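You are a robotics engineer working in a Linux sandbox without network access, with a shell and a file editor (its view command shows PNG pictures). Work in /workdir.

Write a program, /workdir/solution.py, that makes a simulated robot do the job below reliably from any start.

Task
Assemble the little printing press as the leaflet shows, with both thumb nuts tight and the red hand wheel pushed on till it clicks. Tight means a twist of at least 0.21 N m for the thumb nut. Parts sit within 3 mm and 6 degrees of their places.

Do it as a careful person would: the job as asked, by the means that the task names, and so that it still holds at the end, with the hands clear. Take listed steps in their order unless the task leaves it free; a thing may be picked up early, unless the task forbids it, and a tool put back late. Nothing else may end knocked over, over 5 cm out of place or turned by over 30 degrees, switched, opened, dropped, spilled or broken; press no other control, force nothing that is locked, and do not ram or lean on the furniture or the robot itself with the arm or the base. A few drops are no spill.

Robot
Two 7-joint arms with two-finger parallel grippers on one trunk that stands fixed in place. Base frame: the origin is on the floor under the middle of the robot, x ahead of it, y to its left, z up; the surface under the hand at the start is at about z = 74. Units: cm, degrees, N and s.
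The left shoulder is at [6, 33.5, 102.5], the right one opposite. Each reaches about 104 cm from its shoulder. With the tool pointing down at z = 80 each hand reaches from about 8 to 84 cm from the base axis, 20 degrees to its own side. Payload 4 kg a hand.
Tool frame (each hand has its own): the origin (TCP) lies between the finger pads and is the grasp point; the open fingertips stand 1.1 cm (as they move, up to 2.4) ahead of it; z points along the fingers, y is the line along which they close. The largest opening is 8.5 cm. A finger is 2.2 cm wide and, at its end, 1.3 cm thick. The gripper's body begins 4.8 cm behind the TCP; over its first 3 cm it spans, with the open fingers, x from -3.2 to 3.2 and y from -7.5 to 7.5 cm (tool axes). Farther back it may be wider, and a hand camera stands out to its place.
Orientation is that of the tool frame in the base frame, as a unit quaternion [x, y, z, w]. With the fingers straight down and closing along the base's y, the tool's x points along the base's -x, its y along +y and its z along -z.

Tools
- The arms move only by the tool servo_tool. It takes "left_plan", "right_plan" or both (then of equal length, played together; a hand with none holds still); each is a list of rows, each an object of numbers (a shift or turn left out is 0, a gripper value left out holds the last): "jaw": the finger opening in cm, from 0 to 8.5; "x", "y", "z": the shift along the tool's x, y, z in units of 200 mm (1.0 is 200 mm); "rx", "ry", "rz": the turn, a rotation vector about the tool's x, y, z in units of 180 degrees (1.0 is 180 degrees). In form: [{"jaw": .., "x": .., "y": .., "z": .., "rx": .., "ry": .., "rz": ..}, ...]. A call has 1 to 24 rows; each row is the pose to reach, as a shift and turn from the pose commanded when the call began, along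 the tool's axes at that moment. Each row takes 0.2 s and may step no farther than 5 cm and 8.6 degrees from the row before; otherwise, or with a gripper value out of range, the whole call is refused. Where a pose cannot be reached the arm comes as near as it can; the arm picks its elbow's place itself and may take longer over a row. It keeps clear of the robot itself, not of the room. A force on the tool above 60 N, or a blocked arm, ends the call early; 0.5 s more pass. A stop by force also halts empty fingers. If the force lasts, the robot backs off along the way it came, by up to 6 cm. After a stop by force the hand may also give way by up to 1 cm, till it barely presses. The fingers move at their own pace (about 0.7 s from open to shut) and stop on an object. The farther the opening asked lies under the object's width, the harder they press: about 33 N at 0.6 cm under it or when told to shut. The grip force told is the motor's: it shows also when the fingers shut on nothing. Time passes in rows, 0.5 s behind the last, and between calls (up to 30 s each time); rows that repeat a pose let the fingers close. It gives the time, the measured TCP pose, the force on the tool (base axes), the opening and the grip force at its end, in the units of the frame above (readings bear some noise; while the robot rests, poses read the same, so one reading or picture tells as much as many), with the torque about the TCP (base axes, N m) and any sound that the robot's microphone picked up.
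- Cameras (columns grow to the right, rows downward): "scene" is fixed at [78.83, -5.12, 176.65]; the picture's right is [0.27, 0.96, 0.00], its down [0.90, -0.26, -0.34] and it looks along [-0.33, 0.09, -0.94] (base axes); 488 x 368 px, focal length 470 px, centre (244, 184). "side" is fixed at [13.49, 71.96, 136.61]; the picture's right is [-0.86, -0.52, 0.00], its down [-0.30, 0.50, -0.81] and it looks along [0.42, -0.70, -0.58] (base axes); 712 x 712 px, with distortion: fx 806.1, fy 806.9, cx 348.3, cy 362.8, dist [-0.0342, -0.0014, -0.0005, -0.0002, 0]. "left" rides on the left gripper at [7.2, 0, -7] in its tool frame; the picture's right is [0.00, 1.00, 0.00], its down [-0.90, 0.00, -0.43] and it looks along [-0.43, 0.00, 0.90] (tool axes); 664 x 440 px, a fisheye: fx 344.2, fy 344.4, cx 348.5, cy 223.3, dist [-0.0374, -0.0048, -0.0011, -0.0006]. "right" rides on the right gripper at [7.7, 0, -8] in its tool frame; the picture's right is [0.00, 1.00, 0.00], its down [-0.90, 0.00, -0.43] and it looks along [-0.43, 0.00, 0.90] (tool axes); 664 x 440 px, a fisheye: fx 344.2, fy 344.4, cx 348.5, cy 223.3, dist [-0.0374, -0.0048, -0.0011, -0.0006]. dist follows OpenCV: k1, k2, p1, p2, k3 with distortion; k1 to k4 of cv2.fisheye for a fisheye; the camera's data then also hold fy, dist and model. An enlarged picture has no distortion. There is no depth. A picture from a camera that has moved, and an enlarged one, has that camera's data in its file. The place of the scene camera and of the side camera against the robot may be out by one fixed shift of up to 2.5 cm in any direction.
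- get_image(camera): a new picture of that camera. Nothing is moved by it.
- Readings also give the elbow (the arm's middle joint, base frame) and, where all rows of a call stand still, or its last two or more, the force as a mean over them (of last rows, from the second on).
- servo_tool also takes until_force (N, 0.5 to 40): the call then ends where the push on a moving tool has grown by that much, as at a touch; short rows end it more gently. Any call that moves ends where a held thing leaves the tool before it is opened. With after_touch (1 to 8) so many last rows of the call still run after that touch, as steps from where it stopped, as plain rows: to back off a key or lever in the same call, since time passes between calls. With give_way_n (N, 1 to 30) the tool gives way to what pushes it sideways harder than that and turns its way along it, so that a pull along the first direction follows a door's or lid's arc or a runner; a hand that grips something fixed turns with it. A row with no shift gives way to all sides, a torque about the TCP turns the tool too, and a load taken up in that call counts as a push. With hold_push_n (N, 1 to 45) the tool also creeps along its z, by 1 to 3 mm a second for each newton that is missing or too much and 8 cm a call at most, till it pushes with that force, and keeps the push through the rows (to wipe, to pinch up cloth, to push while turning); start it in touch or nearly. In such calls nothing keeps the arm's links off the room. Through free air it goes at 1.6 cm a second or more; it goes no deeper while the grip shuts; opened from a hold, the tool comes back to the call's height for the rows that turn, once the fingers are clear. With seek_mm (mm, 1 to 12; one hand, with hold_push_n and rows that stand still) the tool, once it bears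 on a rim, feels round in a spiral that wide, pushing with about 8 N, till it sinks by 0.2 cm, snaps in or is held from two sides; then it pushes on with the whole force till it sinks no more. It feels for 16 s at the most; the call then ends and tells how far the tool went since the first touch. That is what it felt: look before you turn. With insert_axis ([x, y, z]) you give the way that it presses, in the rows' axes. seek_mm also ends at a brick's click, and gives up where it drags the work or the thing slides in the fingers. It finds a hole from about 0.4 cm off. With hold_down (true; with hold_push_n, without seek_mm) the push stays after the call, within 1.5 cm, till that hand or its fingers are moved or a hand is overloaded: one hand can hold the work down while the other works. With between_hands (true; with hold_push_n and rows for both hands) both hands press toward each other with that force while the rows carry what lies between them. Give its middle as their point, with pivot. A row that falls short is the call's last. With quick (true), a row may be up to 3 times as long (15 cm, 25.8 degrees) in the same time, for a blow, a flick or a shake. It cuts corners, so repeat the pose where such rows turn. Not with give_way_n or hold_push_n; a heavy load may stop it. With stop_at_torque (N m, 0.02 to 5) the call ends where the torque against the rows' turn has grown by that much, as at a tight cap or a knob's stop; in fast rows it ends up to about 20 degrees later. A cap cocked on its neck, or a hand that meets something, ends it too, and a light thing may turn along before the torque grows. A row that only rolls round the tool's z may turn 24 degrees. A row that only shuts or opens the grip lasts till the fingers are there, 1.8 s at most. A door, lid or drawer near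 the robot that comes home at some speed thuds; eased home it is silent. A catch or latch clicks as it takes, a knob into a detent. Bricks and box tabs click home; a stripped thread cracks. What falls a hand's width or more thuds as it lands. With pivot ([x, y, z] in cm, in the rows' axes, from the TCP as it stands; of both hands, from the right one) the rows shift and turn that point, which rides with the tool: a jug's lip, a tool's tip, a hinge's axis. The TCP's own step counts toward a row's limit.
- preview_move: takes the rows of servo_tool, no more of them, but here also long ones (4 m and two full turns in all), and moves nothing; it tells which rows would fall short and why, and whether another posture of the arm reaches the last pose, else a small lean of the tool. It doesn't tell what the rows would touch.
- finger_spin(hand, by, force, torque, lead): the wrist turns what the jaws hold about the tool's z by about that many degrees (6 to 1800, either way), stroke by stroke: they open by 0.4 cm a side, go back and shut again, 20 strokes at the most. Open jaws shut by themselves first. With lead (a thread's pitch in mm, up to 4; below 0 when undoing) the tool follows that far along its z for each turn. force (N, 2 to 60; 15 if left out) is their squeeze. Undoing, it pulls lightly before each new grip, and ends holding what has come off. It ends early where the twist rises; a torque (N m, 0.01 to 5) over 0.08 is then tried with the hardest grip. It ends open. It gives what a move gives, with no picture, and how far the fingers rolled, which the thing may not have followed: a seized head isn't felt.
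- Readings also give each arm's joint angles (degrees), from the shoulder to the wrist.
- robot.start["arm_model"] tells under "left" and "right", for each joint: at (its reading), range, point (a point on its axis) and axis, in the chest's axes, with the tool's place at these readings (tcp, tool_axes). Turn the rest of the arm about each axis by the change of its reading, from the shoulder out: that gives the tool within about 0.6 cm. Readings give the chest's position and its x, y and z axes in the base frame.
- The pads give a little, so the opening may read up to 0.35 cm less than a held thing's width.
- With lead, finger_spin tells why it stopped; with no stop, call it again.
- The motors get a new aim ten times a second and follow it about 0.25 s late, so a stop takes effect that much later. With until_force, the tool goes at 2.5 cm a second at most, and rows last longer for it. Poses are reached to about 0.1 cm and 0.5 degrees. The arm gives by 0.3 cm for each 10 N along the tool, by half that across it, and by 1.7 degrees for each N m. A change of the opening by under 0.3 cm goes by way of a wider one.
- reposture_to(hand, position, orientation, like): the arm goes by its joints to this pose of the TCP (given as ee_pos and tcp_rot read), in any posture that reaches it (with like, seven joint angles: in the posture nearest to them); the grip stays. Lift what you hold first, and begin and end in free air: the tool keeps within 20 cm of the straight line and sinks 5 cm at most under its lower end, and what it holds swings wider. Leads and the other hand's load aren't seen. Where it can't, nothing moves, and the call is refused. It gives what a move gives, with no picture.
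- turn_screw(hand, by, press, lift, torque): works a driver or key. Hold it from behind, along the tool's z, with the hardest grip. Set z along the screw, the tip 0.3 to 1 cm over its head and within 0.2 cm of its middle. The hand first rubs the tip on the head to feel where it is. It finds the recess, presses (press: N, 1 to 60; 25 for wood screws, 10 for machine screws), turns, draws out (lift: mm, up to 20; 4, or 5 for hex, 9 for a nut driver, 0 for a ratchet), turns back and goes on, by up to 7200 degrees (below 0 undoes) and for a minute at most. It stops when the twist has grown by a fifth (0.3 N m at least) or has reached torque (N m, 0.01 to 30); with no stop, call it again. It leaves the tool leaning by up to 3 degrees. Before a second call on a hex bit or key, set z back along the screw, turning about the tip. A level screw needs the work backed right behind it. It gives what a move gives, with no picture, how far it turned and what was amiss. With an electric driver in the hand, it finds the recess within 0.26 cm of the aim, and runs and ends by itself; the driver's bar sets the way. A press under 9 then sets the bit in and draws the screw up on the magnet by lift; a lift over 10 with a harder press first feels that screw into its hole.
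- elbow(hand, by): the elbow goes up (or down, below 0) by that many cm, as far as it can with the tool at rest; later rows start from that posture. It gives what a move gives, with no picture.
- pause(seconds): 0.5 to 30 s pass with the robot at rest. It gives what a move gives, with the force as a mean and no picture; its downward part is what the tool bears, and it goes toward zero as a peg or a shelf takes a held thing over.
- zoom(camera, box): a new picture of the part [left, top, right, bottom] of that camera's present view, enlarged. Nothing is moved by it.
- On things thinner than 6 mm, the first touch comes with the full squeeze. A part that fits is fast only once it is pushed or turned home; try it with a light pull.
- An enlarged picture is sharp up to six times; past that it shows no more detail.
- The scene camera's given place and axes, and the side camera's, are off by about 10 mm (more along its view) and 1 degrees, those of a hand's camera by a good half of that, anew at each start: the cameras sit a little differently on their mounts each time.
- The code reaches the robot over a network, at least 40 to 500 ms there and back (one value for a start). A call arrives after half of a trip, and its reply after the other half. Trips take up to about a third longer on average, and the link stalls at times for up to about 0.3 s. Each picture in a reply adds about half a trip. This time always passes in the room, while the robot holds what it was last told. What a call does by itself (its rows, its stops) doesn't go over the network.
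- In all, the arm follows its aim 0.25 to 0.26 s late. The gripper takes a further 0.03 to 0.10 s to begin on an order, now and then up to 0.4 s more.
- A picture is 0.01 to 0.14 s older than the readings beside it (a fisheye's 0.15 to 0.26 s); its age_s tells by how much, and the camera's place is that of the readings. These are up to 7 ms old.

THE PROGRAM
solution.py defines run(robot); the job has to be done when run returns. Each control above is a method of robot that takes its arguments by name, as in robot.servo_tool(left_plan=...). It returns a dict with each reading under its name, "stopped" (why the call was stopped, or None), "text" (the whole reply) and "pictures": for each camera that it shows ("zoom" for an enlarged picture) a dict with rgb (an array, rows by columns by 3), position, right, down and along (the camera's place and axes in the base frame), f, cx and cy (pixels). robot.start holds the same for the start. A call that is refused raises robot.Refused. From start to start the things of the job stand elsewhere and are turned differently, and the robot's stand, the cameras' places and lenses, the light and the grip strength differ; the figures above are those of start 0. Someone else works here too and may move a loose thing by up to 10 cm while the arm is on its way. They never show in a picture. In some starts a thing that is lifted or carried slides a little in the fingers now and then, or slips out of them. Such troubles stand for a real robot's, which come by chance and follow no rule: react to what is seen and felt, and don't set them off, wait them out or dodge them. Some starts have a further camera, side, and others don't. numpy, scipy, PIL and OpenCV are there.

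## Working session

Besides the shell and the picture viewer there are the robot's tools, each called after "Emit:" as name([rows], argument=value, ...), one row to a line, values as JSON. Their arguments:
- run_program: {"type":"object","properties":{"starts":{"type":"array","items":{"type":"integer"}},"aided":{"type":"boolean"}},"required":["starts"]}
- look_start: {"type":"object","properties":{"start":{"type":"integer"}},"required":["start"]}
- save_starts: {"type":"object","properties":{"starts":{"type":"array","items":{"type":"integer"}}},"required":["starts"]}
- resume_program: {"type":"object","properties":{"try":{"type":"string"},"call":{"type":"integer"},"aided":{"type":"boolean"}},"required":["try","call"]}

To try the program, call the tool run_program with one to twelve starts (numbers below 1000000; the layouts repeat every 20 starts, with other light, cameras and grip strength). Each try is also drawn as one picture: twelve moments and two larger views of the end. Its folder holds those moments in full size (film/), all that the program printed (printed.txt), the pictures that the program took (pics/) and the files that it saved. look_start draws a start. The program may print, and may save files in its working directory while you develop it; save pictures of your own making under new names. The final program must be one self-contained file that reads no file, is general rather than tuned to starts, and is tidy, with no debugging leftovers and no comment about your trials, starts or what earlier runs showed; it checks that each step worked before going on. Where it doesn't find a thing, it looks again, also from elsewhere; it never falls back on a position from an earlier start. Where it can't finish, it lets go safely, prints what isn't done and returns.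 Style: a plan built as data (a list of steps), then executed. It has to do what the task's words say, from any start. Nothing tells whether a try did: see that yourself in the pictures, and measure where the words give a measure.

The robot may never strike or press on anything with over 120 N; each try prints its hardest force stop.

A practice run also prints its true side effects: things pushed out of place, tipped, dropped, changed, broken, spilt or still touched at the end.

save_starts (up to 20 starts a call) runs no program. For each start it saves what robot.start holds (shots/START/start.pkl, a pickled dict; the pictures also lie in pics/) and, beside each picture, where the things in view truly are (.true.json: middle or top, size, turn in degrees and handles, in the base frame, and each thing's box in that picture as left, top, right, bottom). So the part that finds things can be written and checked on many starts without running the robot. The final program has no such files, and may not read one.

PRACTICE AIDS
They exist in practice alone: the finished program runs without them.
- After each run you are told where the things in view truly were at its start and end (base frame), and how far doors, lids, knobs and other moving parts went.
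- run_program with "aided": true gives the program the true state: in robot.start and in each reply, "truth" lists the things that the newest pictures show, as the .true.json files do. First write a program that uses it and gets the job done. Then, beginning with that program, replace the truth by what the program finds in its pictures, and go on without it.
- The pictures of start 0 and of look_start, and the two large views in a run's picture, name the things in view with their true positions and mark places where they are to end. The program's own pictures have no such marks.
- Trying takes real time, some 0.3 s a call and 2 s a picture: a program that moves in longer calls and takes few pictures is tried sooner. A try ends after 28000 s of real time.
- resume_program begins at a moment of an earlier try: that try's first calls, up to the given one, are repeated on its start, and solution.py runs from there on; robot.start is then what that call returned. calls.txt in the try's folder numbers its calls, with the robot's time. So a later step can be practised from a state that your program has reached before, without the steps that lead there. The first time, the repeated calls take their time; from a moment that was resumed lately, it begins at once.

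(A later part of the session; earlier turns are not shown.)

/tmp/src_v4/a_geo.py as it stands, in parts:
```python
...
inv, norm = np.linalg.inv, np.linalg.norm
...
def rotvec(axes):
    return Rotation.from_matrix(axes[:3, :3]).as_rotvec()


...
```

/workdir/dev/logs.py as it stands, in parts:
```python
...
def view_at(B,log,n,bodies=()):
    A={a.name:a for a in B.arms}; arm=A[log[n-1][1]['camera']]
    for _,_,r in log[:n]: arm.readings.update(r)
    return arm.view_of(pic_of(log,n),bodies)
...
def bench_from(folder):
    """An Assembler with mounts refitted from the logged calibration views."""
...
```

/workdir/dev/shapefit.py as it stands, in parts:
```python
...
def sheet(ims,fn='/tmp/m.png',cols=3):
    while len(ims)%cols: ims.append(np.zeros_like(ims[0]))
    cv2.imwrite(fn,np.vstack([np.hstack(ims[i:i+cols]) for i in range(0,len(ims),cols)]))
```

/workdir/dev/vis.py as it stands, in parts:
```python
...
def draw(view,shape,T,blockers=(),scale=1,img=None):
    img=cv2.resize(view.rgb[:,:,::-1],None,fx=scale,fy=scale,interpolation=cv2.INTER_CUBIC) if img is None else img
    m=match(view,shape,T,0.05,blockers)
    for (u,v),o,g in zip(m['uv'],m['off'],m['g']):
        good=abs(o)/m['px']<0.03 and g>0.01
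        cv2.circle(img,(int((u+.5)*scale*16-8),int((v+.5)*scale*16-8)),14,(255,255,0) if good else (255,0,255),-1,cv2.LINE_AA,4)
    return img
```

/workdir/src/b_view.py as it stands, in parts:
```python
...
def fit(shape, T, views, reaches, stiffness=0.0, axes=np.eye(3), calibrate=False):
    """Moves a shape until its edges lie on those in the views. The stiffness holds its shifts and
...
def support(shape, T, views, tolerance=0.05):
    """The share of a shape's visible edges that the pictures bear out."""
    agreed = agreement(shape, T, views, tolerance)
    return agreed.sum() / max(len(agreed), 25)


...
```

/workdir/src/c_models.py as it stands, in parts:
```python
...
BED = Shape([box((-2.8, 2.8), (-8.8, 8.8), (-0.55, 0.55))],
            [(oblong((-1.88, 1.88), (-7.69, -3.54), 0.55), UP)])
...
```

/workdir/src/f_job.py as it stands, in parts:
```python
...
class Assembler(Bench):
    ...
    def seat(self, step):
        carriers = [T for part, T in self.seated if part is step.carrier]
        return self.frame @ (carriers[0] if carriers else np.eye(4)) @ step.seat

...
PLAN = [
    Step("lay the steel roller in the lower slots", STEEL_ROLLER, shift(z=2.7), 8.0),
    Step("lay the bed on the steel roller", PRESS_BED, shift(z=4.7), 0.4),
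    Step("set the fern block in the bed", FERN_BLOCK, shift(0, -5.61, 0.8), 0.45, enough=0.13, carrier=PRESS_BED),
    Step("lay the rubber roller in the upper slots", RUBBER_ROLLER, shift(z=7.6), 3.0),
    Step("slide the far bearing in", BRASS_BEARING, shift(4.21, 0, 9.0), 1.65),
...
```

Emit:
run_program(starts=[200,201,202,203,204,205,206,207,208,209,210,211], aided=false)

```text
start 200: the program ran to its end; ended at 1255 s after 513 calls; force stops 0; side effects: none; picture: runs/017_start200/film.png
truly, at the start (base frame, cm): steel roller middle [48.2, 17.0, 76.6], turned -90.0 degrees; rubber roller middle [47.0, -17.0, 76.8], turned -90.0 degrees; press bed middle [57.0, 37.6, 75.1], turned 83.0 degrees; fern printing block middle [40.9, 5.7, 75.3], turned 87.0 degrees; brass bearing middle [62.7, -2.6, 75.4], turned -170.0 degrees; brass bearing middle [66.6, -5.7, 75.4], turned 23.0 degrees; top plate middle [63.7, -26.9, 75.1], turned 0.0 degrees; thumb nut middle [71.4, 29.0, 74.9], turned -129.0 degrees; thumb nut middle [45.0, -39.8, 74.9], turned -16.0 degrees; red hand wheel middle [44.6, -24.9, 77.9], turned -90.0 degrees; hand press frame middle [50.2, 0.0, 80.8], turned -90.0 degrees; beige project board middle [54.2, 0.0, 75.4], turned -90.0 degrees; printing press leaflet middle [81.2, 0.0, 87.3], turned -90.0 degrees
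truly, at the end (base frame, cm): steel roller middle [50.3, 0.1, 77.3], turned -90.0 degrees; rubber roller middle [49.1, 0.0, 82.2], turned -90.0 degrees; press bed middle [50.3, 0.1, 79.3], turned -90.0 degrees; fern printing block middle [50.3, -5.5, 80.1], turned -90.0 degrees; brass bearing middle [54.4, 0.1, 83.6], turned -90.0 degrees; brass bearing middle [46.0, 0.1, 83.6], turned 90.0 degrees; top plate middle [50.1, 0.0, 84.9], turned 90.0 degrees; thumb nut middle [46.0, -2.0, 86.3], turned -159.0 degrees; thumb nut middle [54.4, 2.0, 86.3], turned -43.0 degrees; red hand wheel middle [43.0, 0.0, 82.2], turned -90.0 degrees
slide the far bearing in: the bearing has moved
The press is assembled.
calls 512 real 2096 cpu 171
peak MB 318

start 201: the program ran to its end; ended at 1231 s after 500 calls; force stops 0; side effects: none; picture: runs/017_start201/film.png
truly, at the start (base frame, cm): steel roller middle [38.2, 7.0, 76.6], turned -90.0 degrees; rubber roller middle [37.0, -27.0, 76.8], turned -90.0 degrees; press bed middle [40.7, 30.2, 75.1], turned 98.0 degrees; fern printing block middle [53.1, 8.5, 75.3], turned -7.0 degrees; brass bearing middle [40.7, 12.7, 75.4], turned -61.0 degrees; brass bearing middle [51.4, -12.2, 75.4], turned -42.0 degrees; top plate middle [46.0, -34.6, 75.1], turned 84.0 degrees; thumb nut middle [56.0, 0.6, 75.4], turned -32.0 degrees; thumb nut middle [51.0, -20.5, 75.4], turned -10.0 degrees; red hand wheel middle [34.6, -35.0, 77.9], turned -90.0 degrees; hand press frame middle [40.2, -10.0, 80.8], turned -90.0 degrees; beige project board middle [44.2, -10.0, 75.4], turned -90.0 degrees; printing press leaflet middle [71.6, -8.0, 87.3], turned -91.0 degrees
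truly, at the end (base frame, cm): steel roller middle [40.2, -10.1, 77.3], turned -90.0 degrees; rubber roller middle [39.0, -10.0, 82.2], turned -90.0 degrees; press bed middle [40.2, -10.0, 79.3], turned -90.0 degrees; fern printing block middle [40.3, -15.7, 80.1], turned -90.0 degrees; brass bearing middle [44.3, -10.1, 83.6], turned -90.0 degrees; brass bearing middle [35.9, -10.0, 83.6], turned -90.0 degrees; top plate middle [40.2, -10.0, 84.9], turned 90.0 degrees; thumb nut middle [36.0, -12.0, 86.3], turned -69.0 degrees; thumb nut middle [44.4, -8.0, 86.3], turned -49.0 degrees; red hand wheel middle [32.9, -10.0, 82.2], turned -90.0 degrees
The press is assembled.
calls 499 real 1895 cpu 119
peak MB 313

start 202: the program ran to its end; ended at 1320 s after 561 calls; force stops 0; side effects: none; picture: runs/017_start202/film.png
truly, at the start (base frame, cm): steel roller middle [38.2, 17.0, 76.6], turned -90.0 degrees; rubber roller middle [37.0, -17.0, 76.8], turned -90.0 degrees; press bed middle [58.0, 33.1, 75.1], turned -52.0 degrees; fern printing block middle [50.4, 6.7, 75.3], turned -57.0 degrees; brass bearing middle [58.8, 0.6, 75.4], turned -62.0 degrees; brass bearing middle [30.2, -26.0, 75.4], turned 31.0 degrees; top plate middle [53.8, -28.9, 75.1], turned 102.0 degrees; thumb nut middle [36.5, 34.4, 75.4], turned 16.0 degrees; thumb nut middle [43.6, -36.3, 75.4], turned -158.0 degrees; red hand wheel middle [34.6, -24.9, 77.9], turned -90.0 degrees; hand press frame middle [40.2, 0.0, 80.8], turned -90.0 degrees; beige project board middle [44.2, 0.0, 75.4], turned -90.0 degrees; printing press leaflet middle [71.5, -1.2, 87.3], turned -90.0 degrees
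truly, at the end (base frame, cm): steel roller middle [40.2, -0.1, 77.3], turned -90.0 degrees; rubber roller middle [39.1, 0.0, 82.2], turned -90.0 degrees; press bed middle [40.2, 0.0, 79.3], turned -90.0 degrees; fern printing block middle [40.1, -5.6, 80.1], turned -91.0 degrees; brass bearing middle [44.4, 0.0, 83.6], turned -90.0 degrees; brass bearing middle [36.0, 0.0, 83.6], turned 90.0 degrees; top plate middle [40.1, -0.1, 84.9], turned 90.0 degrees; thumb nut middle [36.0, -2.0, 86.3], turned -6.0 degrees; thumb nut middle [44.4, 2.0, 86.3], turned 172.0 degrees; red hand wheel middle [33.0, 0.0, 82.2], turned -90.0 degrees
slide the far bearing in: the bearing does not sit in its place
The press is assembled.
calls 560 real 2198 cpu 205
peak MB 353

start 203: the program ran to its end; ended at 1717 s after 642 calls; force stops 0; side effects: none; picture: runs/017_start203/film.png
truly, at the start (base frame, cm): steel roller middle [43.2, 22.0, 76.6], turned -90.0 degrees; rubber roller middle [42.0, -12.0, 76.8], turned -90.0 degrees; press bed middle [60.2, 29.0, 75.1], turned -90.0 degrees; fern printing block middle [53.0, 31.9, 75.3], turned 150.0 degrees; brass bearing middle [57.4, 8.2, 75.4], turned -163.0 degrees; brass bearing middle [56.1, 3.2, 75.4], turned -117.0 degrees; top plate middle [49.2, -26.2, 75.1], turned 145.0 degrees; thumb nut middle [56.2, 42.3, 75.4], turned -171.0 degrees; thumb nut middle [52.9, -15.0, 75.4], turned -8.0 degrees; red hand wheel middle [39.6, -20.0, 77.9], turned -90.0 degrees; hand press frame middle [45.2, 5.0, 80.8], turned -90.0 degrees; beige project board middle [49.2, 5.0, 75.4], turned -90.0 degrees; printing press leaflet middle [76.2, 5.0, 87.3], turned -90.0 degrees
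truly, at the end (base frame, cm): steel roller middle [45.2, 5.0, 77.3], turned -90.0 degrees; rubber roller middle [44.1, 5.0, 82.2], turned -90.0 degrees; press bed middle [45.1, 5.1, 79.3], turned -90.0 degrees; fern printing block middle [45.1, -0.5, 80.1], turned -90.0 degrees; brass bearing middle [41.0, 5.0, 83.6], turned -90.0 degrees; brass bearing middle [49.4, 5.0, 83.6], turned -90.0 degrees; top plate middle [45.2, 5.0, 84.9], turned 90.0 degrees; thumb nut middle [49.4, 7.0, 86.3], turned 171.0 degrees; thumb nut middle [41.0, 3.0, 86.3], turned -40.0 degrees; red hand wheel middle [38.0, 5.0, 82.2], turned -90.0 degrees
lay the steel roller in the lower slots: the steel roller caught on its way in
set the fern block in the bed: the left arm was stopped: stopped in row 10 (left hand): the held thing left the tool; the commanded pose is now the measured one
set the top plate on the studs: the right arm was stopped: stopped in row 12 (right hand): the held thing left the tool; the commanded pose is now the measured one
set the top plate on the studs: the top plate cannot be made out in the fingers
The press is assembled.
calls 641 real 2575 cpu 203
peak MB 317

start 204: the program ran to its end; ended at 1287 s after 555 calls; force stops 0; side effects: none; picture: runs/017_start204/film.png
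truly, at the start (base frame, cm): steel roller middle [38.2, 17.0, 76.6], turned -90.0 degrees; rubber roller middle [37.0, -17.0, 76.8], turned -90.0 degrees; press bed middle [48.5, 35.0, 75.1], turned -104.0 degrees; fern printing block middle [56.0, 13.0, 75.3], turned -179.0 degrees; brass bearing middle [30.5, 4.9, 75.4], turned -147.0 degrees; brass bearing middle [38.1, -34.6, 75.4], turned -171.0 degrees; top plate middle [48.5, -37.8, 75.1], turned -171.0 degrees; thumb nut middle [64.2, 28.9, 74.8], turned -108.0 degrees; thumb nut middle [48.1, -17.7, 75.4], turned 101.0 degrees; red hand wheel middle [34.6, -25.0, 77.9], turned -90.0 degrees; hand press frame middle [40.2, 0.0, 80.8], turned -90.0 degrees; beige project board middle [44.2, 0.0, 75.4], turned -90.0 degrees; printing press leaflet middle [71.7, -0.1, 87.3], turned -89.0 degrees
truly, at the end (base frame, cm): steel roller middle [40.1, 0.0, 77.3], turned -91.0 degrees; rubber roller middle [39.1, 0.0, 82.2], turned -90.0 degrees; press bed middle [40.2, 0.1, 79.3], turned -90.0 degrees; fern printing block middle [40.2, -5.6, 80.1], turned -91.0 degrees; brass bearing middle [36.0, 0.0, 83.6], turned -90.0 degrees; brass bearing middle [44.4, 0.0, 83.6], turned 90.0 degrees; top plate middle [40.1, 0.0, 84.9], turned -90.0 degrees; thumb nut middle [44.4, 2.0, 86.3], turned -111.0 degrees; thumb nut middle [36.0, -2.0, 86.3], turned 70.0 degrees; red hand wheel middle [33.0, 0.0, 82.2], turned -90.0 degrees
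slide the far bearing in: the right arm was stopped: stopped in row 19 (right hand): the held thing left the tool; the commanded pose is now the measured one
The press is assembled.
calls 554 real 2044 cpu 134
peak MB 312

start 205: the program ran to its end; ended at 1272 s after 533 calls; force stops 0; side effects: none; picture: runs/017_start205/film.png
truly, at the start (base frame, cm): steel roller middle [48.2, 17.0, 76.6], turned -90.0 degrees; rubber roller middle [47.0, -17.0, 76.8], turned -90.0 degrees; press bed middle [67.0, 34.9, 75.1], turned 73.0 degrees; fern printing block middle [40.2, 7.0, 75.3], turned -110.0 degrees; brass bearing middle [41.6, 32.1, 75.4], turned -125.0 degrees; brass bearing middle [48.8, -24.0, 75.4], turned -34.0 degrees; top plate middle [62.1, -6.5, 75.1], turned 9.0 degrees; thumb nut middle [68.0, 18.5, 75.4], turned 121.0 degrees; thumb nut middle [62.6, -31.2, 75.4], turned 124.0 degrees; red hand wheel middle [44.6, -24.9, 77.9], turned -90.0 degrees; hand press frame middle [50.2, 0.0, 80.8], turned -90.0 degrees; beige project board middle [54.2, 0.0, 75.4], turned -90.0 degrees; printing press leaflet middle [81.2, 0.0, 87.3], turned -90.0 degrees
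truly, at the end (base frame, cm): steel roller middle [50.3, 0.0, 77.3], turned -90.0 degrees; rubber roller middle [49.1, 0.0, 82.2], turned -90.0 degrees; press bed middle [50.2, 0.0, 79.3], turned -90.0 degrees; fern printing block middle [50.1, -5.6, 80.1], turned -91.0 degrees; brass bearing middle [54.4, 0.1, 83.6], turned -90.0 degrees; brass bearing middle [46.0, 0.0, 83.6], turned -90.0 degrees; top plate middle [50.1, 0.1, 84.9], turned 90.0 degrees; thumb nut middle [46.0, -2.0, 86.3], turned 112.0 degrees; thumb nut middle [54.4, 2.0, 86.3], turned 112.0 degrees; red hand wheel middle [43.1, 0.0, 82.2], turned -90.0 degrees
slide the near bearing in: the bearing has moved
The press is assembled.
calls 532 real 2004 cpu 164
peak MB 319

start 206: the program ran to its end; ended at 1223 s after 534 calls; force stops 0; side effects: none; picture: runs/017_start206/film.png
truly, at the start (base frame, cm): steel roller middle [38.2, 17.0, 76.6], turned -90.0 degrees; rubber roller middle [37.0, -17.0, 76.8], turned -90.0 degrees; press bed middle [55.6, 34.9, 75.1], turned 17.0 degrees; fern printing block middle [29.3, 27.8, 75.3], turned 160.0 degrees; brass bearing middle [49.3, 6.7, 75.4], turned -142.0 degrees; brass bearing middle [33.4, -32.8, 75.4], turned -154.0 degrees; top plate middle [55.7, -10.2, 75.1], turned 169.0 degrees; thumb nut middle [34.0, 34.0, 75.4], turned -29.0 degrees; thumb nut middle [46.8, -34.4, 75.4], turned -156.0 degrees; red hand wheel middle [34.6, -25.0, 77.9], turned -90.0 degrees; hand press frame middle [40.2, 0.0, 80.8], turned -90.0 degrees; beige project board middle [44.2, 0.0, 75.4], turned -90.0 degrees; printing press leaflet middle [71.8, -1.6, 87.3], turned -91.0 degrees
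truly, at the end (base frame, cm): steel roller middle [40.3, -0.1, 77.3], turned -90.0 degrees; rubber roller middle [39.1, 0.0, 82.2], turned -90.0 degrees; press bed middle [40.3, -0.1, 79.3], turned -90.0 degrees; fern printing block middle [40.4, -5.7, 80.1], turned -90.0 degrees; brass bearing middle [36.0, 0.0, 83.6], turned -90.0 degrees; brass bearing middle [44.4, 0.0, 83.6], turned -90.0 degrees; top plate middle [40.2, 0.0, 84.9], turned 90.0 degrees; thumb nut middle [36.0, -2.0, 86.3], turned -45.0 degrees; thumb nut middle [44.4, 2.0, 86.3], turned 169.0 degrees; red hand wheel middle [33.1, 0.0, 82.2], turned -90.0 degrees
slide the far bearing in: the bearing has moved
The press is assembled.
calls 533 real 2007 cpu 165
peak MB 320

start 207: the program ran to its end; ended at 1461 s after 566 calls; force stops 0; side effects: none; picture: runs/017_start207/film.png
truly, at the start (base frame, cm): steel roller middle [33.2, 12.0, 76.6], turned -90.0 degrees; rubber roller middle [32.0, -22.0, 76.8], turned -90.0 degrees; press bed middle [49.1, 29.2, 75.1], turned 85.0 degrees; fern printing block middle [25.9, 20.4, 75.3], turned -54.0 degrees; brass bearing middle [28.0, 33.1, 75.4], turned 52.0 degrees; brass bearing middle [28.8, -35.7, 75.4], turned -13.0 degrees; top plate middle [48.0, -18.4, 75.1], turned -100.0 degrees; thumb nut middle [52.8, -2.4, 75.4], turned 137.0 degrees; thumb nut middle [41.9, -35.6, 75.4], turned -63.0 degrees; red hand wheel middle [29.6, -30.0, 77.9], turned -90.0 degrees; hand press frame middle [35.2, -5.0, 80.8], turned -90.0 degrees; beige project board middle [39.2, -5.0, 75.4], turned -90.0 degrees; printing press leaflet middle [66.2, -5.0, 87.3], turned -90.0 degrees
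truly, at the end (base frame, cm): steel roller middle [35.3, -5.0, 77.3], turned -90.0 degrees; rubber roller middle [34.1, -5.0, 82.2], turned -90.0 degrees; press bed middle [35.3, -4.9, 79.3], turned -90.0 degrees; fern printing block middle [35.3, -10.5, 80.1], turned -90.0 degrees; brass bearing middle [39.4, -5.0, 83.6], turned 90.0 degrees; brass bearing middle [31.0, -5.0, 83.6], turned -90.0 degrees; top plate middle [35.1, -5.0, 84.9], turned -90.0 degrees; thumb nut middle [31.0, -7.0, 86.3], turned 108.0 degrees; thumb nut middle [39.4, -3.0, 86.3], turned -103.0 degrees; red hand wheel middle [28.1, -5.0, 82.2], turned -90.0 degrees
screw the far thumb nut tight: the thumb nut has moved
The press is assembled.
calls 565 real 2126 cpu 126
peak MB 317

start 208: the program ran to its end; ended at 1307 s after 541 calls; force stops 0; side effects: none; picture: runs/017_start208/film.png
truly, at the start (base frame, cm): steel roller middle [38.2, 22.0, 76.6], turned -90.0 degrees; rubber roller middle [37.0, -12.0, 76.8], turned -90.0 degrees; press bed middle [53.6, 34.4, 75.1], turned -61.0 degrees; fern printing block middle [30.7, 12.7, 75.3], turned 8.0 degrees; brass bearing middle [41.6, 41.9, 75.4], turned -153.0 degrees; brass bearing middle [27.4, -25.0, 75.0], turned -97.0 degrees; top plate middle [53.6, 4.3, 75.1], turned -133.0 degrees; thumb nut middle [27.2, 33.5, 75.1], turned 5.0 degrees; thumb nut middle [29.4, 3.5, 75.4], turned 46.0 degrees; red hand wheel middle [34.6, -19.9, 77.9], turned -90.0 degrees; hand press frame middle [40.2, 5.0, 80.8], turned -90.0 degrees; beige project board middle [44.2, 5.0, 75.4], turned -90.0 degrees; printing press leaflet middle [71.7, 5.3, 87.3], turned -91.0 degrees
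truly, at the end (base frame, cm): steel roller middle [40.3, 5.1, 77.3], turned -90.0 degrees; rubber roller middle [39.1, 5.0, 82.2], turned -90.0 degrees; press bed middle [40.2, 5.0, 79.3], turned -90.0 degrees; fern printing block middle [40.2, -0.6, 80.1], turned -90.0 degrees; brass bearing middle [36.0, 5.1, 83.6], turned -90.0 degrees; brass bearing middle [44.4, 5.1, 83.6], turned -90.0 degrees; top plate middle [40.1, 5.1, 84.9], turned -90.0 degrees; thumb nut middle [44.4, 7.0, 86.3], turned 21.0 degrees; thumb nut middle [36.0, 3.0, 86.3], turned 18.0 degrees; red hand wheel middle [33.1, 5.0, 82.2], turned -90.0 degrees; red t-shirt middle [41.2, -70.0, 74.2]
The press is assembled.
calls 540 real 2107 cpu 201
peak MB 316

start 209: the program ran to its end; ended at 1353 s after 591 calls; force stops 0; side effects: none; picture: runs/017_start209/film.png
truly, at the start (base frame, cm): steel roller middle [43.2, 22.0, 76.6], turned -90.0 degrees; rubber roller middle [42.0, -12.0, 76.8], turned -90.0 degrees; press bed middle [60.2, 29.0, 75.1], turned -90.0 degrees; fern printing block middle [37.2, 33.1, 75.3], turned 83.0 degrees; brass bearing middle [66.2, 31.9, 75.0], turned -62.0 degrees; brass bearing middle [56.5, -3.8, 75.4], turned 119.0 degrees; top plate middle [59.8, -21.1, 75.1], turned 150.0 degrees; thumb nut middle [51.1, 41.5, 75.4], turned -128.0 degrees; thumb nut middle [40.7, -32.8, 75.4], turned -104.0 degrees; red hand wheel middle [39.6, -19.9, 77.9], turned -90.0 degrees; hand press frame middle [45.2, 5.0, 80.8], turned -90.0 degrees; beige project board middle [49.2, 5.0, 75.4], turned -90.0 degrees; printing press leaflet middle [76.2, 5.0, 87.3], turned -90.0 degrees
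truly, at the end (base frame, cm): steel roller middle [45.2, 5.1, 77.3], turned -90.0 degrees; rubber roller middle [44.1, 5.0, 82.2], turned -90.0 degrees; press bed middle [45.2, 5.0, 79.3], turned -90.0 degrees; fern printing block middle [45.2, -0.7, 80.1], turned -90.0 degrees; brass bearing middle [41.0, 5.1, 83.6], turned -90.0 degrees; brass bearing middle [49.4, 5.1, 83.6], turned 90.0 degrees; top plate middle [45.1, 5.1, 84.9], turned 89.0 degrees; thumb nut middle [41.0, 3.0, 86.3], turned -153.0 degrees; thumb nut middle [49.4, 7.0, 86.3], turned -131.0 degrees; red hand wheel middle [38.0, 5.0, 82.2], turned -90.0 degrees
lay the bed on the steel roller: the press bed does not sit in its place
slide the near bearing in: the fingers did not close on the bearing
The press is assembled.
calls 590 real 2092 cpu 153
peak MB 345

start 210: the program ran to its end; ended at 1262 s after 562 calls; force stops 0; side effects: none; picture: runs/017_start210/film.png
truly, at the start (base frame, cm): steel roller middle [43.2, 22.0, 76.6], turned -90.0 degrees; rubber roller middle [42.0, -12.0, 76.8], turned -90.0 degrees; press bed middle [58.1, 26.4, 75.1], turned -57.0 degrees; fern printing block middle [46.0, 41.1, 75.3], turned -11.0 degrees; brass bearing middle [34.6, 16.1, 75.4], turned -44.0 degrees; brass bearing middle [58.5, -6.7, 75.4], turned -179.0 degrees; top plate middle [52.4, -21.3, 75.1], turned 102.0 degrees; thumb nut middle [52.4, 42.2, 75.4], turned 22.0 degrees; thumb nut middle [36.7, -30.1, 75.4], turned -39.0 degrees; red hand wheel middle [39.6, -19.9, 77.9], turned -90.0 degrees; hand press frame middle [45.2, 5.0, 80.8], turned -90.0 degrees; beige project board middle [49.2, 5.0, 75.4], turned -90.0 degrees; printing press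 leaflet middle [76.2, 5.0, 87.3], turned -90.0 degrees
truly, at the end (base frame, cm): steel roller middle [45.2, 5.0, 77.3], turned -90.0 degrees; rubber roller middle [44.1, 5.0, 82.2], turned -90.0 degrees; press bed middle [45.2, 5.0, 79.3], turned -90.0 degrees; fern printing block middle [45.1, -0.6, 80.1], turned -91.0 degrees; brass bearing middle [41.0, 5.0, 83.6], turned -90.0 degrees; brass bearing middle [49.4, 5.0, 83.6], turned -90.0 degrees; top plate middle [45.2, 5.0, 84.9], turned 90.0 degrees; thumb nut middle [49.4, 7.0, 86.3], turned -14.0 degrees; thumb nut middle [41.0, 3.0, 86.3], turned -70.0 degrees; red hand wheel middle [38.0, 5.0, 82.2], turned -90.0 degrees
lay the bed on the steel roller: the press bed cannot be seated as it is held
lay the bed on the steel roller: the left arm was stopped: stopped in row 1 (left hand): the held thing left the tool; the commanded pose is now the measured one
The press is assembled.
calls 561 real 2025 cpu 122
peak MB 313

start 211: the program ran to its end; ended at 1270 s after 530 calls; force stops 0; side effects: none; picture: runs/017_start211/film.png
truly, at the start (base frame, cm): steel roller middle [43.2, 22.0, 76.6], turned -90.0 degrees; rubber roller middle [42.0, -12.0, 76.8], turned -90.0 degrees; press bed middle [60.2, 29.0, 75.1], turned -90.0 degrees; fern printing block middle [49.1, 31.1, 75.3], turned 142.0 degrees; brass bearing middle [51.3, 39.3, 75.4], turned -3.0 degrees; brass bearing middle [52.7, -7.3, 75.4], turned -46.0 degrees; top plate middle [50.4, -21.6, 75.1], turned 147.0 degrees; thumb nut middle [56.8, 15.1, 75.4], turned -89.0 degrees; thumb nut middle [47.7, -34.9, 74.9], turned 99.0 degrees; red hand wheel middle [39.6, -19.9, 77.9], turned -90.0 degrees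; hand press frame middle [45.2, 5.0, 80.8], turned -90.0 degrees; beige project board middle [49.2, 5.0, 75.4], turned -90.0 degrees; printing press leaflet middle [76.2, 5.0, 87.3], turned -90.0 degrees
truly, at the end (base frame, cm): steel roller middle [45.3, 5.0, 77.3], turned -90.0 degrees; rubber roller middle [44.0, 5.0, 82.2], turned -90.0 degrees; press bed middle [45.1, 5.1, 79.3], turned -90.0 degrees; fern printing block middle [45.0, -0.4, 80.1], turned -90.0 degrees; brass bearing middle [41.0, 5.0, 83.6], turned -90.0 degrees; brass bearing middle [49.4, 5.0, 83.6], turned -90.0 degrees; top plate middle [45.2, 5.1, 84.9], turned 90.0 degrees; thumb nut middle [41.0, 3.0, 86.3], turned -101.0 degrees; thumb nut middle [49.4, 7.0, 86.3], turned 48.0 degrees; red hand wheel middle [38.0, 5.1, 82.2], turned -90.0 degrees
The press is assembled.
calls 529 real 1972 cpu 119
peak MB 311
```

```bash
cd /workdir; cat dev/n.sh; for s in 202 203 209 210; do echo "== $s"; grep -n "SETBACK" -B7 -A7 runs/017_start$s/notes.txt | grep -v "grasps\|parked" | cut -c1-200; done
```

```text
#!/bin/bash
# n.sh run start from-pattern [lines] [exclude]
grep '^#' /workdir/runs/$1_start$2/notes.txt | sed -n "/$3/,\$p" | grep -v -E "calibrat|outlook|parked|refit|entry|${5:-zzzz}" | sed -E -e 's/; the commanded pose.*\[\[/ [[/' -e 's/the (left|right) arm was stopped: //' -e 's/ (left|right) \[[-0-9. ]*\]$/ \1/' | cut -c1-170 | head -${4:-30}
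== 202
98-#287 549s in hand [-0.06 0 2.6] moved [-0.06 0 -0] [0.29 0.1 0.41] 0.84 2.09
99-#292 556s in hand [-0.06 0.01 2.6] moved [-0 0 0] [0.26 1.43 -0.28] 0.8 2.09
100-#292 556s refit [-0.02 0.02 0] -0.01 0.84
101-#297 563s entry [0.12 0.06 -0.02] 0.79 [39.8 35.6 1.1 88.4 -3.3 55.8 -126.5]
102-#299 569s fed 4 -0.02 [0.05 0.01 -0.02] [-0.8 -0.8 0.3] None
103-#303 572s confirm bearing [0.02 -0.13 0.23] 4.56 0.77
104-#311 579s frame found 1.5 [0.01 0.04 0] -0.02 0.77
105:#311 579s SETBACK the bearing does not sit in its place [[31.45 4.78 93.74]]
106-#321 592s examined bearing [44.45 0.03 83.63] [44.42 0.07 83.57] 0.8 0.84 0.77 right [52.4 58 8.3 34.5 4.5 100.7 -136.8]
107-#323 596s confirm bearing [0.03 0.02 -0.01] 1.01 0.73
108-#323 596s STEP slide the near bearing in
110-#335 623s examined bearing [30.41 -26.34 75.95] [30.21 -25.96 75.45] 120.47 0.78 0.79 right [52.7 15.8 4.1 134.2 15.4 44.6 -150.8]
112-#335 623s grasp left [29.6 -26.3 77.94] 30.53 15.61 2.1 3.5 True 7.3
== 203
78-right_elbow: [6.09, -33.51, 144.46]
79-left joints allow a turn about the tool's z of: [260.0, -190.0]
80-the left tool went since the first touch: [-0.21, -0.03, -0.01]
81-chest position: [-0.0, -0.01, 102.47]
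82-chest axes: [[1.0, 0.0, 0.0], [0.0, 1.0, 0.0], [0.0, 0.0, 1.0]]
83-stopped in row 3 (left hand): it sank and bears again, or is held from two sides; the commanded pose is now the measured one
84-#86 206s fed 0 0.31 [-0 0 0.31] [1.1 0.4 -2.9] None
85:#87 210s SETBACK the steel roller caught on its way in [[45.12 5.03 87.97]]
86-#92 218s in hand [-0.01 0.01 1.93] moved [-0.01 -0 0.28] [0 -1.04 -0.01] 0.78 2.76
87-#92 218s refit [-0 0 0.01] -0 0.78
88-#100 231s entry [-0 0.02 0.04] 0.58 [28.9 33.5 -9.7 94.6 6.6 51.6 -40.6]
89-#104 247s fed 4 0.04 [0.04 0 0.04] [-0.2 0.5 -1.7] None
90-#108 252s confirm steel roller [0.03 -0 0.24] 2.85 0.77
91-#108 252s STEP lay the bed on the steel roller
--
106-#158 352s examined fern block [53.02 31.67 75.93] [52.96 31.86 75.36] -120.01 2.07 0.76 left [8.6 29.5 10.4 95.9 -6.2 55.7 4]
108-#158 352s grasp left [53.03 31.81 77.71] 149.99 2.07 3.6 5 True 0.67
109-#166 366s again [0 0 0] 0.7
110-#169 373s shut [0.03 0.01 -0.02] 3.6 [1.1 -0.7 1.1]
111-#172 376s in hand [-0.06 0.01 2.39] moved [-0.04 0.01 0.02] [-0.45 2.16 -0.01] 0.94 3.6
112:#174 381s SETBACK the left arm was stopped: stopped in row 10 (left hand): the held thing left the tool; the commanded pose is now the measured one [[53.86 3.8 84.61]]
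114-#179 392s   change [52.42 31.37 75.43] 854
115-#179 392s   change [52.42 19.37 75.43] 895
116-#187 403s examined fern block [52.42 19.37 75.43] [53.33 19.91 75.26] -94.31 1.47 0.71 left [12.5 31.4 -6.8 93.8 4.6 55.3 -20.8]
118-#187 403s grasp left [53.33 19.97 77.61] 175.69 1.47 3.6 5 True 0.12
119-#191 412s again [-0.01 0.07 0.07] 0.82
--
168-#349 755s examined top plate [49.12 -26.83 75.93] [49.19 -26.22 75.11] 55.44 0.3 0.73 right [10.7 23.4 -8 107.8 6.4 44.5 -22.2]
170-#349 755s grasp right [49.19 -26.21 76.8] 55.44 0.3 5.8 7.2 True 0.02
171-#353 767s again [0.01 0 0.02] 0.96
172-#356 774s shut [0.04 0 0.06] 5.8 [-1.7 -0.5 1.9]
173-#359 778s in hand [-0.03 -0.01 1.65] moved [0.01 -0.01 0.02] [0.01 -0.27 -0.06] 0.93 5.8
174:#361 783s SETBACK the right arm was stopped: stopped in row 12 (right hand): the held thing left the tool; the commanded pose is now the measured one [[51.9 -17.17 81.5]]
176-#366 796s   change [49.72 -22.03 75.43] 4317
177-#366 796s   change [22.12 -2.23 74.83] 911
178-#366 796s   change [22.12 -22.93 74.83] 263
179-#366 796s   change [23.02 -30.13 74.83] 38
180-#374 807s examined top plate [49.72 -22.03 75.43] [52.05 -19.09 75.32] 130.69 1.92 0.34 right [22.3 26 -0.9 104.1 3.4 45.5 -25.4]
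181-#382 826s examined top plate [52.05 -19.09 75.32] [51.7 -17.89 76.27] -49.29 22.12 0.85 right [54 21.3 13 126.5 19.6 20.4 -59.9]
185-#382 826s grasp right [50.6 -16.8 77.76] -45 30 6.52 7.92 False 98.26
186-#386 848s again [-0.01 -0.02 -0.08] 0.75
187-#389 860s shut [-0.03 0.01 -0.08] 3.78 [0.2 1.6 3.3]
188-#392 864s in hand [-0.59 -0 2.77] moved [-0.01 -0 0.62] [-0.22 22.6 0.2] 0.21 3.78
189:#392 864s SETBACK the top plate cannot be made out in the fingers [[50.65 -16.88 80.65]]
190-#397 881s laid [51.1 -27 76.16] 21.81 [-0.01 0.03 -0.05] 29.59
191-#408 894s examined top plate [51.1 -27 76.16] [50.09 -28.13 77.5] -45.64 89.99 0.79 right [-23.8 61.8 -55 56.8 31.1 88.1 116.5]
194-#408 894s grasp right [50.95 -28.99 79.6] -45 30 1.15 2.55 False 75.51
195-#414 907s again [0.02 0.01 0.07] 0.82
196-#417 914s shut [0.02 0.11 -0.06] 0.99 [-0.2 1 0]
== 209
42-#119 214s in hand [5.74 0 1.93] moved [-0.01 -0.02 -0] [-0.02 -0.2 -0.28] 0.91 5.61
43-#124 223s in hand [5.75 -0 1.92] moved [0 -0 -0.01] [0.27 0.02 0] 0.85 5.61
44-#124 223s refit [-0.04 0.03 0] 0.03 0.87
45-#132 232s entry [0.04 0.03 0.01] 0.34 [55.6 43.6 25.2 90.2 -22.2 51.2 -112.6]
46-#133 235s fed 4 -0.01 [-0.07 -0.12 -0.01] [0.5 1 0.2] None
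47-#137 239s confirm press bed [-0.07 0.02 0.23] 5.48 0.81
48-#146 248s frame found 1.5 [-0 -0.01 0] -0.11 0.7
49:#146 248s SETBACK the press bed does not sit in its place [[45.18 4.87 94.62]]
50-#156 261s examined press bed [45.11 4.96 79.33] [45.18 5.04 79.48] 0.04 3.89 0.77 left [68.7 45.6 28.4 65.3 -8 86.2 -133.8]
51-#158 266s confirm press bed [-0.02 -0.02 0.21] 4.19 0.7
52-#158 266s STEP set the fern block in the bed
54-#172 294s examined fern block [36.91 32.95 75.9] [37.2 33.12 75.3] 172.99 2.18 0.74 left [74.6 19.5 44.2 136.3 7.6 26.1 -84.3]
56-#172 294s grasp left [37.28 33.18 77.65] 82.99 2.18 3.6 5 True 0.18
--
94-#303 517s examined bearing [66.31 32.35 75.9] [66.24 31.88 75.03] -151.99 33.12 0.87 left [3.9 46.1 6.6 69.7 -5.4 65.2 2.3]
97-#303 517s grasp left [66.9 33.04 77.34] 60 30 2.94 4.34 False 53.22
98-#310 558s again [-0 0 -0] 0.56
99-#313 564s shut [0.03 -0.04 0.02] 0.02 [-0.2 0.1 -0.6]
100:#315 567s SETBACK the fingers did not close on the bearing [[67.81 34.83 80.65]]
101-#325 577s examined bearing [66.24 31.88 75.03] [66.12 30.66 75.04] -124.96 29.32 0.84 left [-20.4 69.6 -25 30.5 9.9 93.3 128.5]
104-#325 577s grasp left [66.93 31.74 77.45] 55.04 29.32 2 3.4 False 34.24
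105-#334 595s again [0.02 -0 -0.04] 0.83
106-#337 601s shut [0.02 0.02 -0.07] 2 [-0.6 0.4 0]
107-#340 604s in hand [-0.04 0.01 2.84] moved [-0.01 0.01 0.01] [0.88 0.73 -1.09] 0.84 2
== 210
36-#103 180s examined press bed [57.81 26.71 75.94] [58.06 26.39 75.07] 32.79 0.63 0.86 left [-0.9 35.6 -12.8 79.9 7.9 66.1 -12.9]
38-#103 180s grasp left [54.93 31.28 77.01] -57.21 0.63 5.6 7 True 1.05
39-#109 190s again [0.01 0.01 0.02] 0.68
40-#112 196s shut [0.02 0.04 -0.12] 5.62 [-1.1 0.8 1.7]
41-#115 199s in hand [-4.51 -0.08 2.07] moved [1.3 -0.03 0] [-0.59 -1.44 -0.85] 0.53 0.01
42:#115 199s SETBACK the press bed cannot be seated as it is held [[54.94 31.27 80.07]]
43:#117 204s SETBACK the left arm was stopped: stopped in row 1 (left hand): the held thing left the tool; the commanded pose is now the measured one [[55.12 31.25 80.33]]
45-#122 217s   change [62.61 19.81 75.44] 138
46-#122 217s   change [61.11 24.91 75.44] 11
47-#122 217s   change [59.01 23.71 75.44] 11
48-#122 217s   change [52.71 33.01 75.44] 161
49-#122 217s   change [54.81 26.41 75.44] 46
50-#130 224s examined press bed [54.81 26.41 75.44] [57.86 26.63 75.1] 33.16 1.09 0.79 left [7.3 31.3 -0.5 87.7 0.4 61.3 -7.7]
```

```bash
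cd /workdir; for s in 200 201 202 203 204 205 206 207 208 209 210 211; do echo "== $s"; grep "confirm \(press bed\|fern\)" runs/017_start$s/notes.txt | cut -c1-200; done; sed -n '/STEP lay the bed/,/STEP lay the rubber/p' runs/017_start211/notes.txt | cut -c1-200
```

```text
== 200
#129 227s confirm press bed [0 0.02 0.01] 0.27 0.88
#167 312s confirm fern block [0.16 0.09 0.02] 0.56 0.87
== 201
#131 238s confirm press bed [0.05 0.02 -0] 0.28 0.89
#167 307s confirm fern block [0.01 -0.05 -0] 1.92 0.86
== 202
#132 227s confirm press bed [-0.01 -0.04 0] 0.4 0.92
#172 290s confirm fern block [-0.03 0.07 -0.01] 1.44 0.8
== 203
#146 327s confirm press bed [-0.01 0.02 0] 0.24 0.86
#214 451s confirm fern block [-0.06 0.09 -0.02] 1.33 0.95
== 204
#134 244s confirm press bed [-0 0.15 -0.01] 0.62 0.8
#175 308s confirm fern block [0.02 -0.15 -0.03] 0.85 0.85
== 205
#133 242s confirm press bed [0.04 0.01 0.01] 0.11 0.91
#172 310s confirm fern block [-0.13 -0.03 -0.02] 0.6 0.84
== 206
#127 219s confirm press bed [0.01 0.03 0.01] 0.15 0.83
#171 304s confirm fern block [0.14 -0.11 0.01] 1.93 0.82
== 207
#134 268s confirm press bed [0.05 0.03 -0] 0.1 0.93
#178 358s confirm fern block [0.03 0.09 -0.02] 1.78 0.82
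== 208
#135 226s confirm press bed [-0 -0.09 0] 0.36 0.85
#173 291s confirm fern block [0.09 0.04 -0.01] 0.26 0.92
== 209
#137 239s confirm press bed [-0.07 0.02 0.23] 5.48 0.81
#158 266s confirm press bed [-0.02 -0.02 0.21] 4.19 0.7
#202 342s confirm fern block [-0.02 -0.1 0.01] 2.02 0.91
== 210
#170 277s confirm press bed [0 -0.05 -0] 0.21 0.88
#208 339s confirm fern block [-0.03 0.05 -0] 0.81 0.89
== 211
#147 269s confirm press bed [-0.05 0.04 -0] 0.28 0.92
#187 334s confirm fern block [-0.1 0.1 -0.02] 0.57 0.89
#103 191s STEP lay the bed on the steel roller
#105 201s parked left [34.01 47.98 112.02] [-32.5 0.6 -4.1 92.3 0 87.1 28.5]
#115 213s examined press bed [59.93 29.34 75.9] [60.17 29 75.07] -0.04 0.09 0.78 left [1.4 38.2 -4.3 74.1 2.8 68.4 -5.8]
#115 213s grasps 24 [1.01 1.01 3.01 3.01 5.01 5.01 7.01 7.01]
#115 213s grasp left [60.17 34.8 77.01] -90.04 0.09 5.6 7 True 1.01
#123 226s again [0 -0.01 0.01] 0.79
#126 232s shut [-0.13 0.1 0.02] 5.6 [-0.1 0.5 -0.5]
#129 235s in hand [-5.71 0.03 1.89] moved [-0.03 0 -0.01] [-0.23 -0.45 0.19] 0.9 5.6
#134 244s in hand [-5.68 0.04 1.88] moved [0.03 0.01 -0.01] [0.25 0.51 -0.15] 0.87 5.6
#134 244s refit [0.01 -0.03 -0] -0.07 0.68
#140 250s entry [-0.1 0.04 0.09] 0.25 [41 36.2 17.2 104 -15.4 42.3 -105.3]
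#141 253s fed 4 0.36 [-0.11 -0.04 0.36] [0.2 -0.7 0.7] None
#142 255s fed 8 0.34 [-0.22 0.03 0.34] [-0.4 0.5 1.1] None
#143 265s t: 265.4
left_ee_pos: [45.16, 10.71, 81.2]
left_tcp_rot: [0.711, 0.703, 0.008, 0.005]
left_ft_force: [0.2, 0.0, -0.1]
left_mean force: [-0.42, 0.3, 6.81]
left_torque: [0.06, 0.05, -0.03]
left_finger_gap: 5.6
left_grip_force: 35.6
left_joint angles: [42.0, 36.6, 17.7, 105.3, -15.5, 39.6, -105.1]
left_elbow: [25.04, 16.7, 136.05]
right_ee_pos: [33.99, -47.99, 112.01]
right_tcp_rot: [1.0, 0.001, -0.002, 0.0]
right_ft_force: [0.5, 0.4, 0.4]
right_mean force: [-0.07, 0.07, -0.02]
right_torque: [0.04, -0.01, -0.03]
right_finger_gap: 8.51
right_grip_force: 0.0
right_joint angles: [-20.8, 0.4, 7.6, 92.5, 0.1, 87.2, 28.5]
right_elbow: [6.04, -33.48, 144.41]
left joints allow a turn about the tool's z of: [350.0, -110.0]
the left tool went since the first touch: [0.18, 0.03, -0.33]
chest position: [0.02, -0.02, 102.5]
chest axes: [[1.0, 0.0, 0.0], [0.0, 1.0, 0.0], [0.0, 0.0, 1.0]]
stopped in row 3 (left hand): it sank and bears again, or is held from two sides; the commanded pose is now the measured one
#143 265s fed 0 0.01 [0 0 0.01] [0.2 0 -0.1] None
#147 269s confirm press bed [-0.05 0.04 -0] 0.28 0.92
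#147 269s STEP set the fern block in the bed
#149 281s parked left [33.95 47.97 112.02] [-13.6 0 15 92.9 -0.1 87 28.6]
#160 292s examined fern block [48.83 30.84 75.9] [49.08 31.1 75.33] -127.9 1.79 0.76 left [18.8 23.6 11.5 112.9 -6.6 39.1 -3.6]
#160 292s grasps 44 [0.15 0.15 1.15 1.15 2.99 2.99 3.99 3.99]
#160 292s grasp left [49.11 31.17 77.68] 142.1 1.79 3.6 5 True 0.15
#164 300s again [0 0 -0.01] 0.88
#167 306s shut [0.08 0.08 -0.15] 3.63 [-0.3 0.6 0.5]
#170 309s in hand [-0.15 0.01 2.53] moved [-0.07 0.01 0.04] [1.08 -0.02 -0.18] 0.93 3.63
#175 318s in hand [-0.17 -0.01 2.55] moved [-0.02 -0.02 0.02] [0.41 -1.9 0.19] 0.79 3.63
#175 318s refit [0.05 0.02 0] -0.03 0.87
#182 327s entry [-0.06 -0.07 -0.02] 0.39 [63.7 44.3 36.9 90.6 -28.1 54.4 -108.5]
#183 331s fed 4 -0.07 [-0.09 -0.03 -0.07] [0.3 -0.2 1] None
#187 334s confirm fern block [-0.1 0.1 -0.02] 0.57 0.89
#187 334s STEP lay the rubber roller in the upper slots
```

```bash
cd /workdir; cat dev/logs.py dev/core.py dev/ed.py; sed -n '/STEP set the top/,/STEP screw/p' runs/017_start203/notes.txt | grep '^#' | grep -v "parked" | cut -c1-200 | tail -22
```

```text
exec(open('/workdir/dev/core.py').read())
def load_log(folder):
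    out=[]
    with open(folder+'/log.pkl','rb') as f:
        while True:
            try: out.append(pickle.load(f))
            except EOFError: break
    return out[0] if isinstance(out[0],tuple) else (out[0],out[1:])
def pic_of(log,n):
    name,kw,r=log[n-1]
    c,p=next(iter(r['pictures'].items())) if name=='zoom' else (kw['camera'],r['pictures'][kw['camera']])
    return dict(p,rgb=cv2.imdecode(p['rgb'],1))
def bench_at(folder,n,cls=None):
    """readings as of call n, mounts from the notes"""
    st,log=load_log(folder); B=(cls or Assembler)(type('R',(),dict(start=st,Refused=KeyError))())
    return B,log
def view_at(B,log,n,bodies=()):
    A={a.name:a for a in B.arms}; arm=A[log[n-1][1]['camera']]
    for _,_,r in log[:n]: arm.readings.update(r)
    return arm.view_of(pic_of(log,n),bodies)
import re
def bench_from(folder):
    """An Assembler with mounts refitted from the logged calibration views."""
    B,log=bench_at(folder,0)
    notes=open(folder+'/notes.txt').read().split('\n')
    for arm in B.arms:
        views=[]
        for l in notes:
            m=re.match(r'#(\d+) \S+ calibration (\w+) \S+ \S+ \[(.*?)\] (\S+)',l)
            if m and m[2]==arm.name and float(m[4])>0.55: views.append(view_at(B,log,int(m[1])))
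            m=re.match(r'#(\d+) \S+ calibrated (\w+) \[(.*?)\] \[(.*?)\] \[(.*?)\]',l)
            if m and m[2]==arm.name: p,r,d=[np.array(m[k].split(),float) for k in (3,4,5)]
        arm.mount=arm.stated_mount@pose(d)
        T=fit(FRAME,pose(p,spin(np.radians(r))),views,(0.5,0.4,0.3,0.2,0.12,0.08,0.06),calibrate=True)
        arm.board=np.median([board_colour(v,T) for v in views],axis=0); B.frame=B.board=shift(*T[:3,3])@turn('z',heading(T))
    return B,log,notes
import os,glob,pickle,json,sys
os.environ.setdefault('OPENBLAS_NUM_THREADS','1')
def note(*a): pass
for f in sorted(glob.glob('/workdir/src/[a-z]_*.py')): exec(compile(open(f).read(),f,'exec'))
def draw(view,shape,T,img=None,tol=0.04):
    img=np.ascontiguousarray(view.picture['rgb'][:,:,::-1]).copy() if img is None else img
    P,a,o,c=view.edges(shape,T,0.08)
    for (u,v),oo,g in zip(view.project(P),o,c):
        good=abs(oo)<tol and g>0.25
        cv2.circle(img,(int(u*16),int(v*16)),16,(255,255,0) if good else (255,0,255),-1,cv2.LINE_AA,4)
    return img
def sheet(ims,fn='/tmp/m.png',cols=4,size=None,labels=None):
    ims=[cv2.resize(i,(size,int(size*i.shape[0]/i.shape[1])),interpolation=cv2.INTER_AREA) if size else i.copy() for i in ims]
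    h=max(i.shape[0] for i in ims); w=max(i.shape[1] for i in ims)
    M=np.zeros(((len(ims)+cols-1)//cols*h,cols*w,3),np.uint8)
    for k,i in enumerate(ims):
        if i.ndim==2: i=np.dstack([i]*3)
        M[k//cols*h:k//cols*h+i.shape[0],k%cols*w:k%cols*w+i.shape[1]]=i
        if labels: cv2.putText(M,str(labels[k]),(k%cols*w+3,k//cols*h+14),0,0.5,(255,0,255),1,cv2.LINE_AA)
    cv2.imwrite(fn,M)
class FakeRobot:
    def __init__(s,start): s.start=start
def truth_of(s):
    th={}
    for f in glob.glob(f'/workdir/shots/{s}/pics/*.true.json'):
        for t in json.load(open(f))['things']: th[(t['name'],tuple(t['centre']))]=t
    return list(th.values())
def load_data(folder):
    d=pickle.load(open(folder+'/data.pkl','rb')); B=Bench(FakeRobot(d['start'])); B.frame=d['frame']; A={a.name:a for a in B.arms}
    for n,a in A.items(): a.mount=d['mount'][n]; a.board=d['board'][n]
    def un(p): return View(p['pic'],A[p['hand']],p['tool'],[(FINGER,p['tool']@T) for T in finger_poses(8.5)])
    d['survey']=[un(p) for p in d['survey']]
    for c in d['close']: c['views']=[un(p) for p in c['views']]; c['whole']=un(c['whole'])
    return B,d
def bgr(v): return np.ascontiguousarray(v.picture['rgb'][:,:,::-1])
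KIND={'steel roller':STEEL_ROLLER,'press bed':PRESS_BED,'fern printing block':FERN_BLOCK,'rubber roller':RUBBER_ROLLER,'brass bearing':BRASS_BEARING,'top plate':TOP_PLATE,'thumb nut':THUMB_NUT,'red hand wheel':HAND_WHEEL}
def sub(fn, old, new, count=1):
    fn='/workdir/src/'+fn if not fn.startswith('/') else fn
    s=open(fn).read(); assert old in s, (fn, old[:60]); open(fn,'w').write(s.replace(old,new,count))
def between(fn, a, b, new):
    fn='/workdir/src/'+fn
    s=open(fn).read(); i=s.index(a); j=s.index(b,i+1) if b else len(s); open(fn,'w').write(s[:i]+new+s[j:])
#392 864s SETBACK the top plate cannot be made out in the fingers [[50.65 -16.88 80.65]]
#397 881s laid [51.1 -27 76.16] 21.81 [-0.01 0.03 -0.05] 29.59
#408 894s examined top plate [51.1 -27 76.16] [50.09 -28.13 77.5] -45.64 89.99 0.79 right [-23.8 61.8 -55 56.8 31.1 88.1 116.5]
#408 894s grasps 0 []
#408 894s grasps 73 [75.51 75.51 75.76 75.76 76.45 76.45 76.52 76.71]
#408 894s grasp right [50.95 -28.99 79.6] -45 30 1.15 2.55 False 75.51
#414 907s again [0.02 0.01 0.07] 0.82
#417 914s shut [0.02 0.11 -0.06] 0.99 [-0.2 1 0]
#420 918s in hand [-0 -0 2.5] moved [0.02 -0 0] [0.26 -0.12 -0.62] 0.85 0.99
#424 932s laid [59.12 -27.05 77.73] 29.78 [0.01 -0.03 0.09] 60.47
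#435 947s examined top plate [59.12 -27.05 77.73] [59.76 -28.36 75.12] 57.94 0.39 0.84 right [-24.9 19 -30 120.5 4.4 27.3 21.4]
#435 947s grasps 78 [0.03 0.03 1.03 1.03 1.53 1.53 1.53 1.53]
#435 947s grasp right [59.75 -28.35 76.81] 57.94 0.39 5.8 7.2 True 0.03
#439 960s again [-0 0.01 0.01] 0.96
#442 967s shut [-0.03 -0.01 -0.03] 5.81 [-0.2 -0.3 0.3]
#445 970s in hand [0.01 -0 1.73] moved [-0.02 -0 0.01] [-0.08 -0.3 -0.18] 0.92 5.81
#450 985s in hand [0.02 -0 1.73] moved [0.01 0 -0.01] [0.14 0.11 0.01] 0.9 5.81
#450 985s refit [-0.07 -0.01 0] 0.43 0.79
#455 992s entry [-0.04 -0.14 0.04] 0.23 [17.9 50.8 -53.8 76.6 41.1 73.1 106.7]
#457 999s fed 4 -0.01 [0.04 0.05 -0.01] [-0.1 0.9 0.1] None
#461 1004s confirm top plate [0.04 0.02 -0] 0.16 0.92
#461 1004s STEP screw the far thumb nut tight
```

```bash
cd /workdir; cat > /tmp/t1.py <<'EOF'
exec(open('/workdir/dev/logs.py').read())
B,log,notes=bench_from('runs/017_start209')
ims=[]
step=PLAN[1]; seat=B.seat(step)
for n in (137,158):
    v=view_at(B,log,n,B.press)
    T=fit(BED,seat,[v],(0.3,0.2,0.12,0.08,0.05,0.05),(1,1,5,4,4,1))
    print(n,(T-seat)[:3,3].round(2),np.degrees(rotvec(T@inv(seat))).round(1),support(BED,T,[v],0.04))
    ims.append(draw(v,BED,T))
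print([ (i+1,l[0]) for i,l in enumerate(log) if 146<i<158])
sheet(ims,cols=2,size=640)
EOF
python /tmp/t1.py
```

```text
137 [-0.07 -0.01  0.  ] [-0.6  0.7 -0.1] 0.6809594753150217
158 [ 0.   -0.01 -0.  ] [ 0.   2.9 -0. ] 0.8130690965372224
[(148, 'servo_tool'), (149, 'pause'), (150, 'zoom'), (151, 'get_image'), (152, 'servo_tool'), (153, 'servo_tool'), (154, 'pause'), (155, 'zoom'), (156, 'get_image'), (157, 'pause'), (158, 'zoom')]
```

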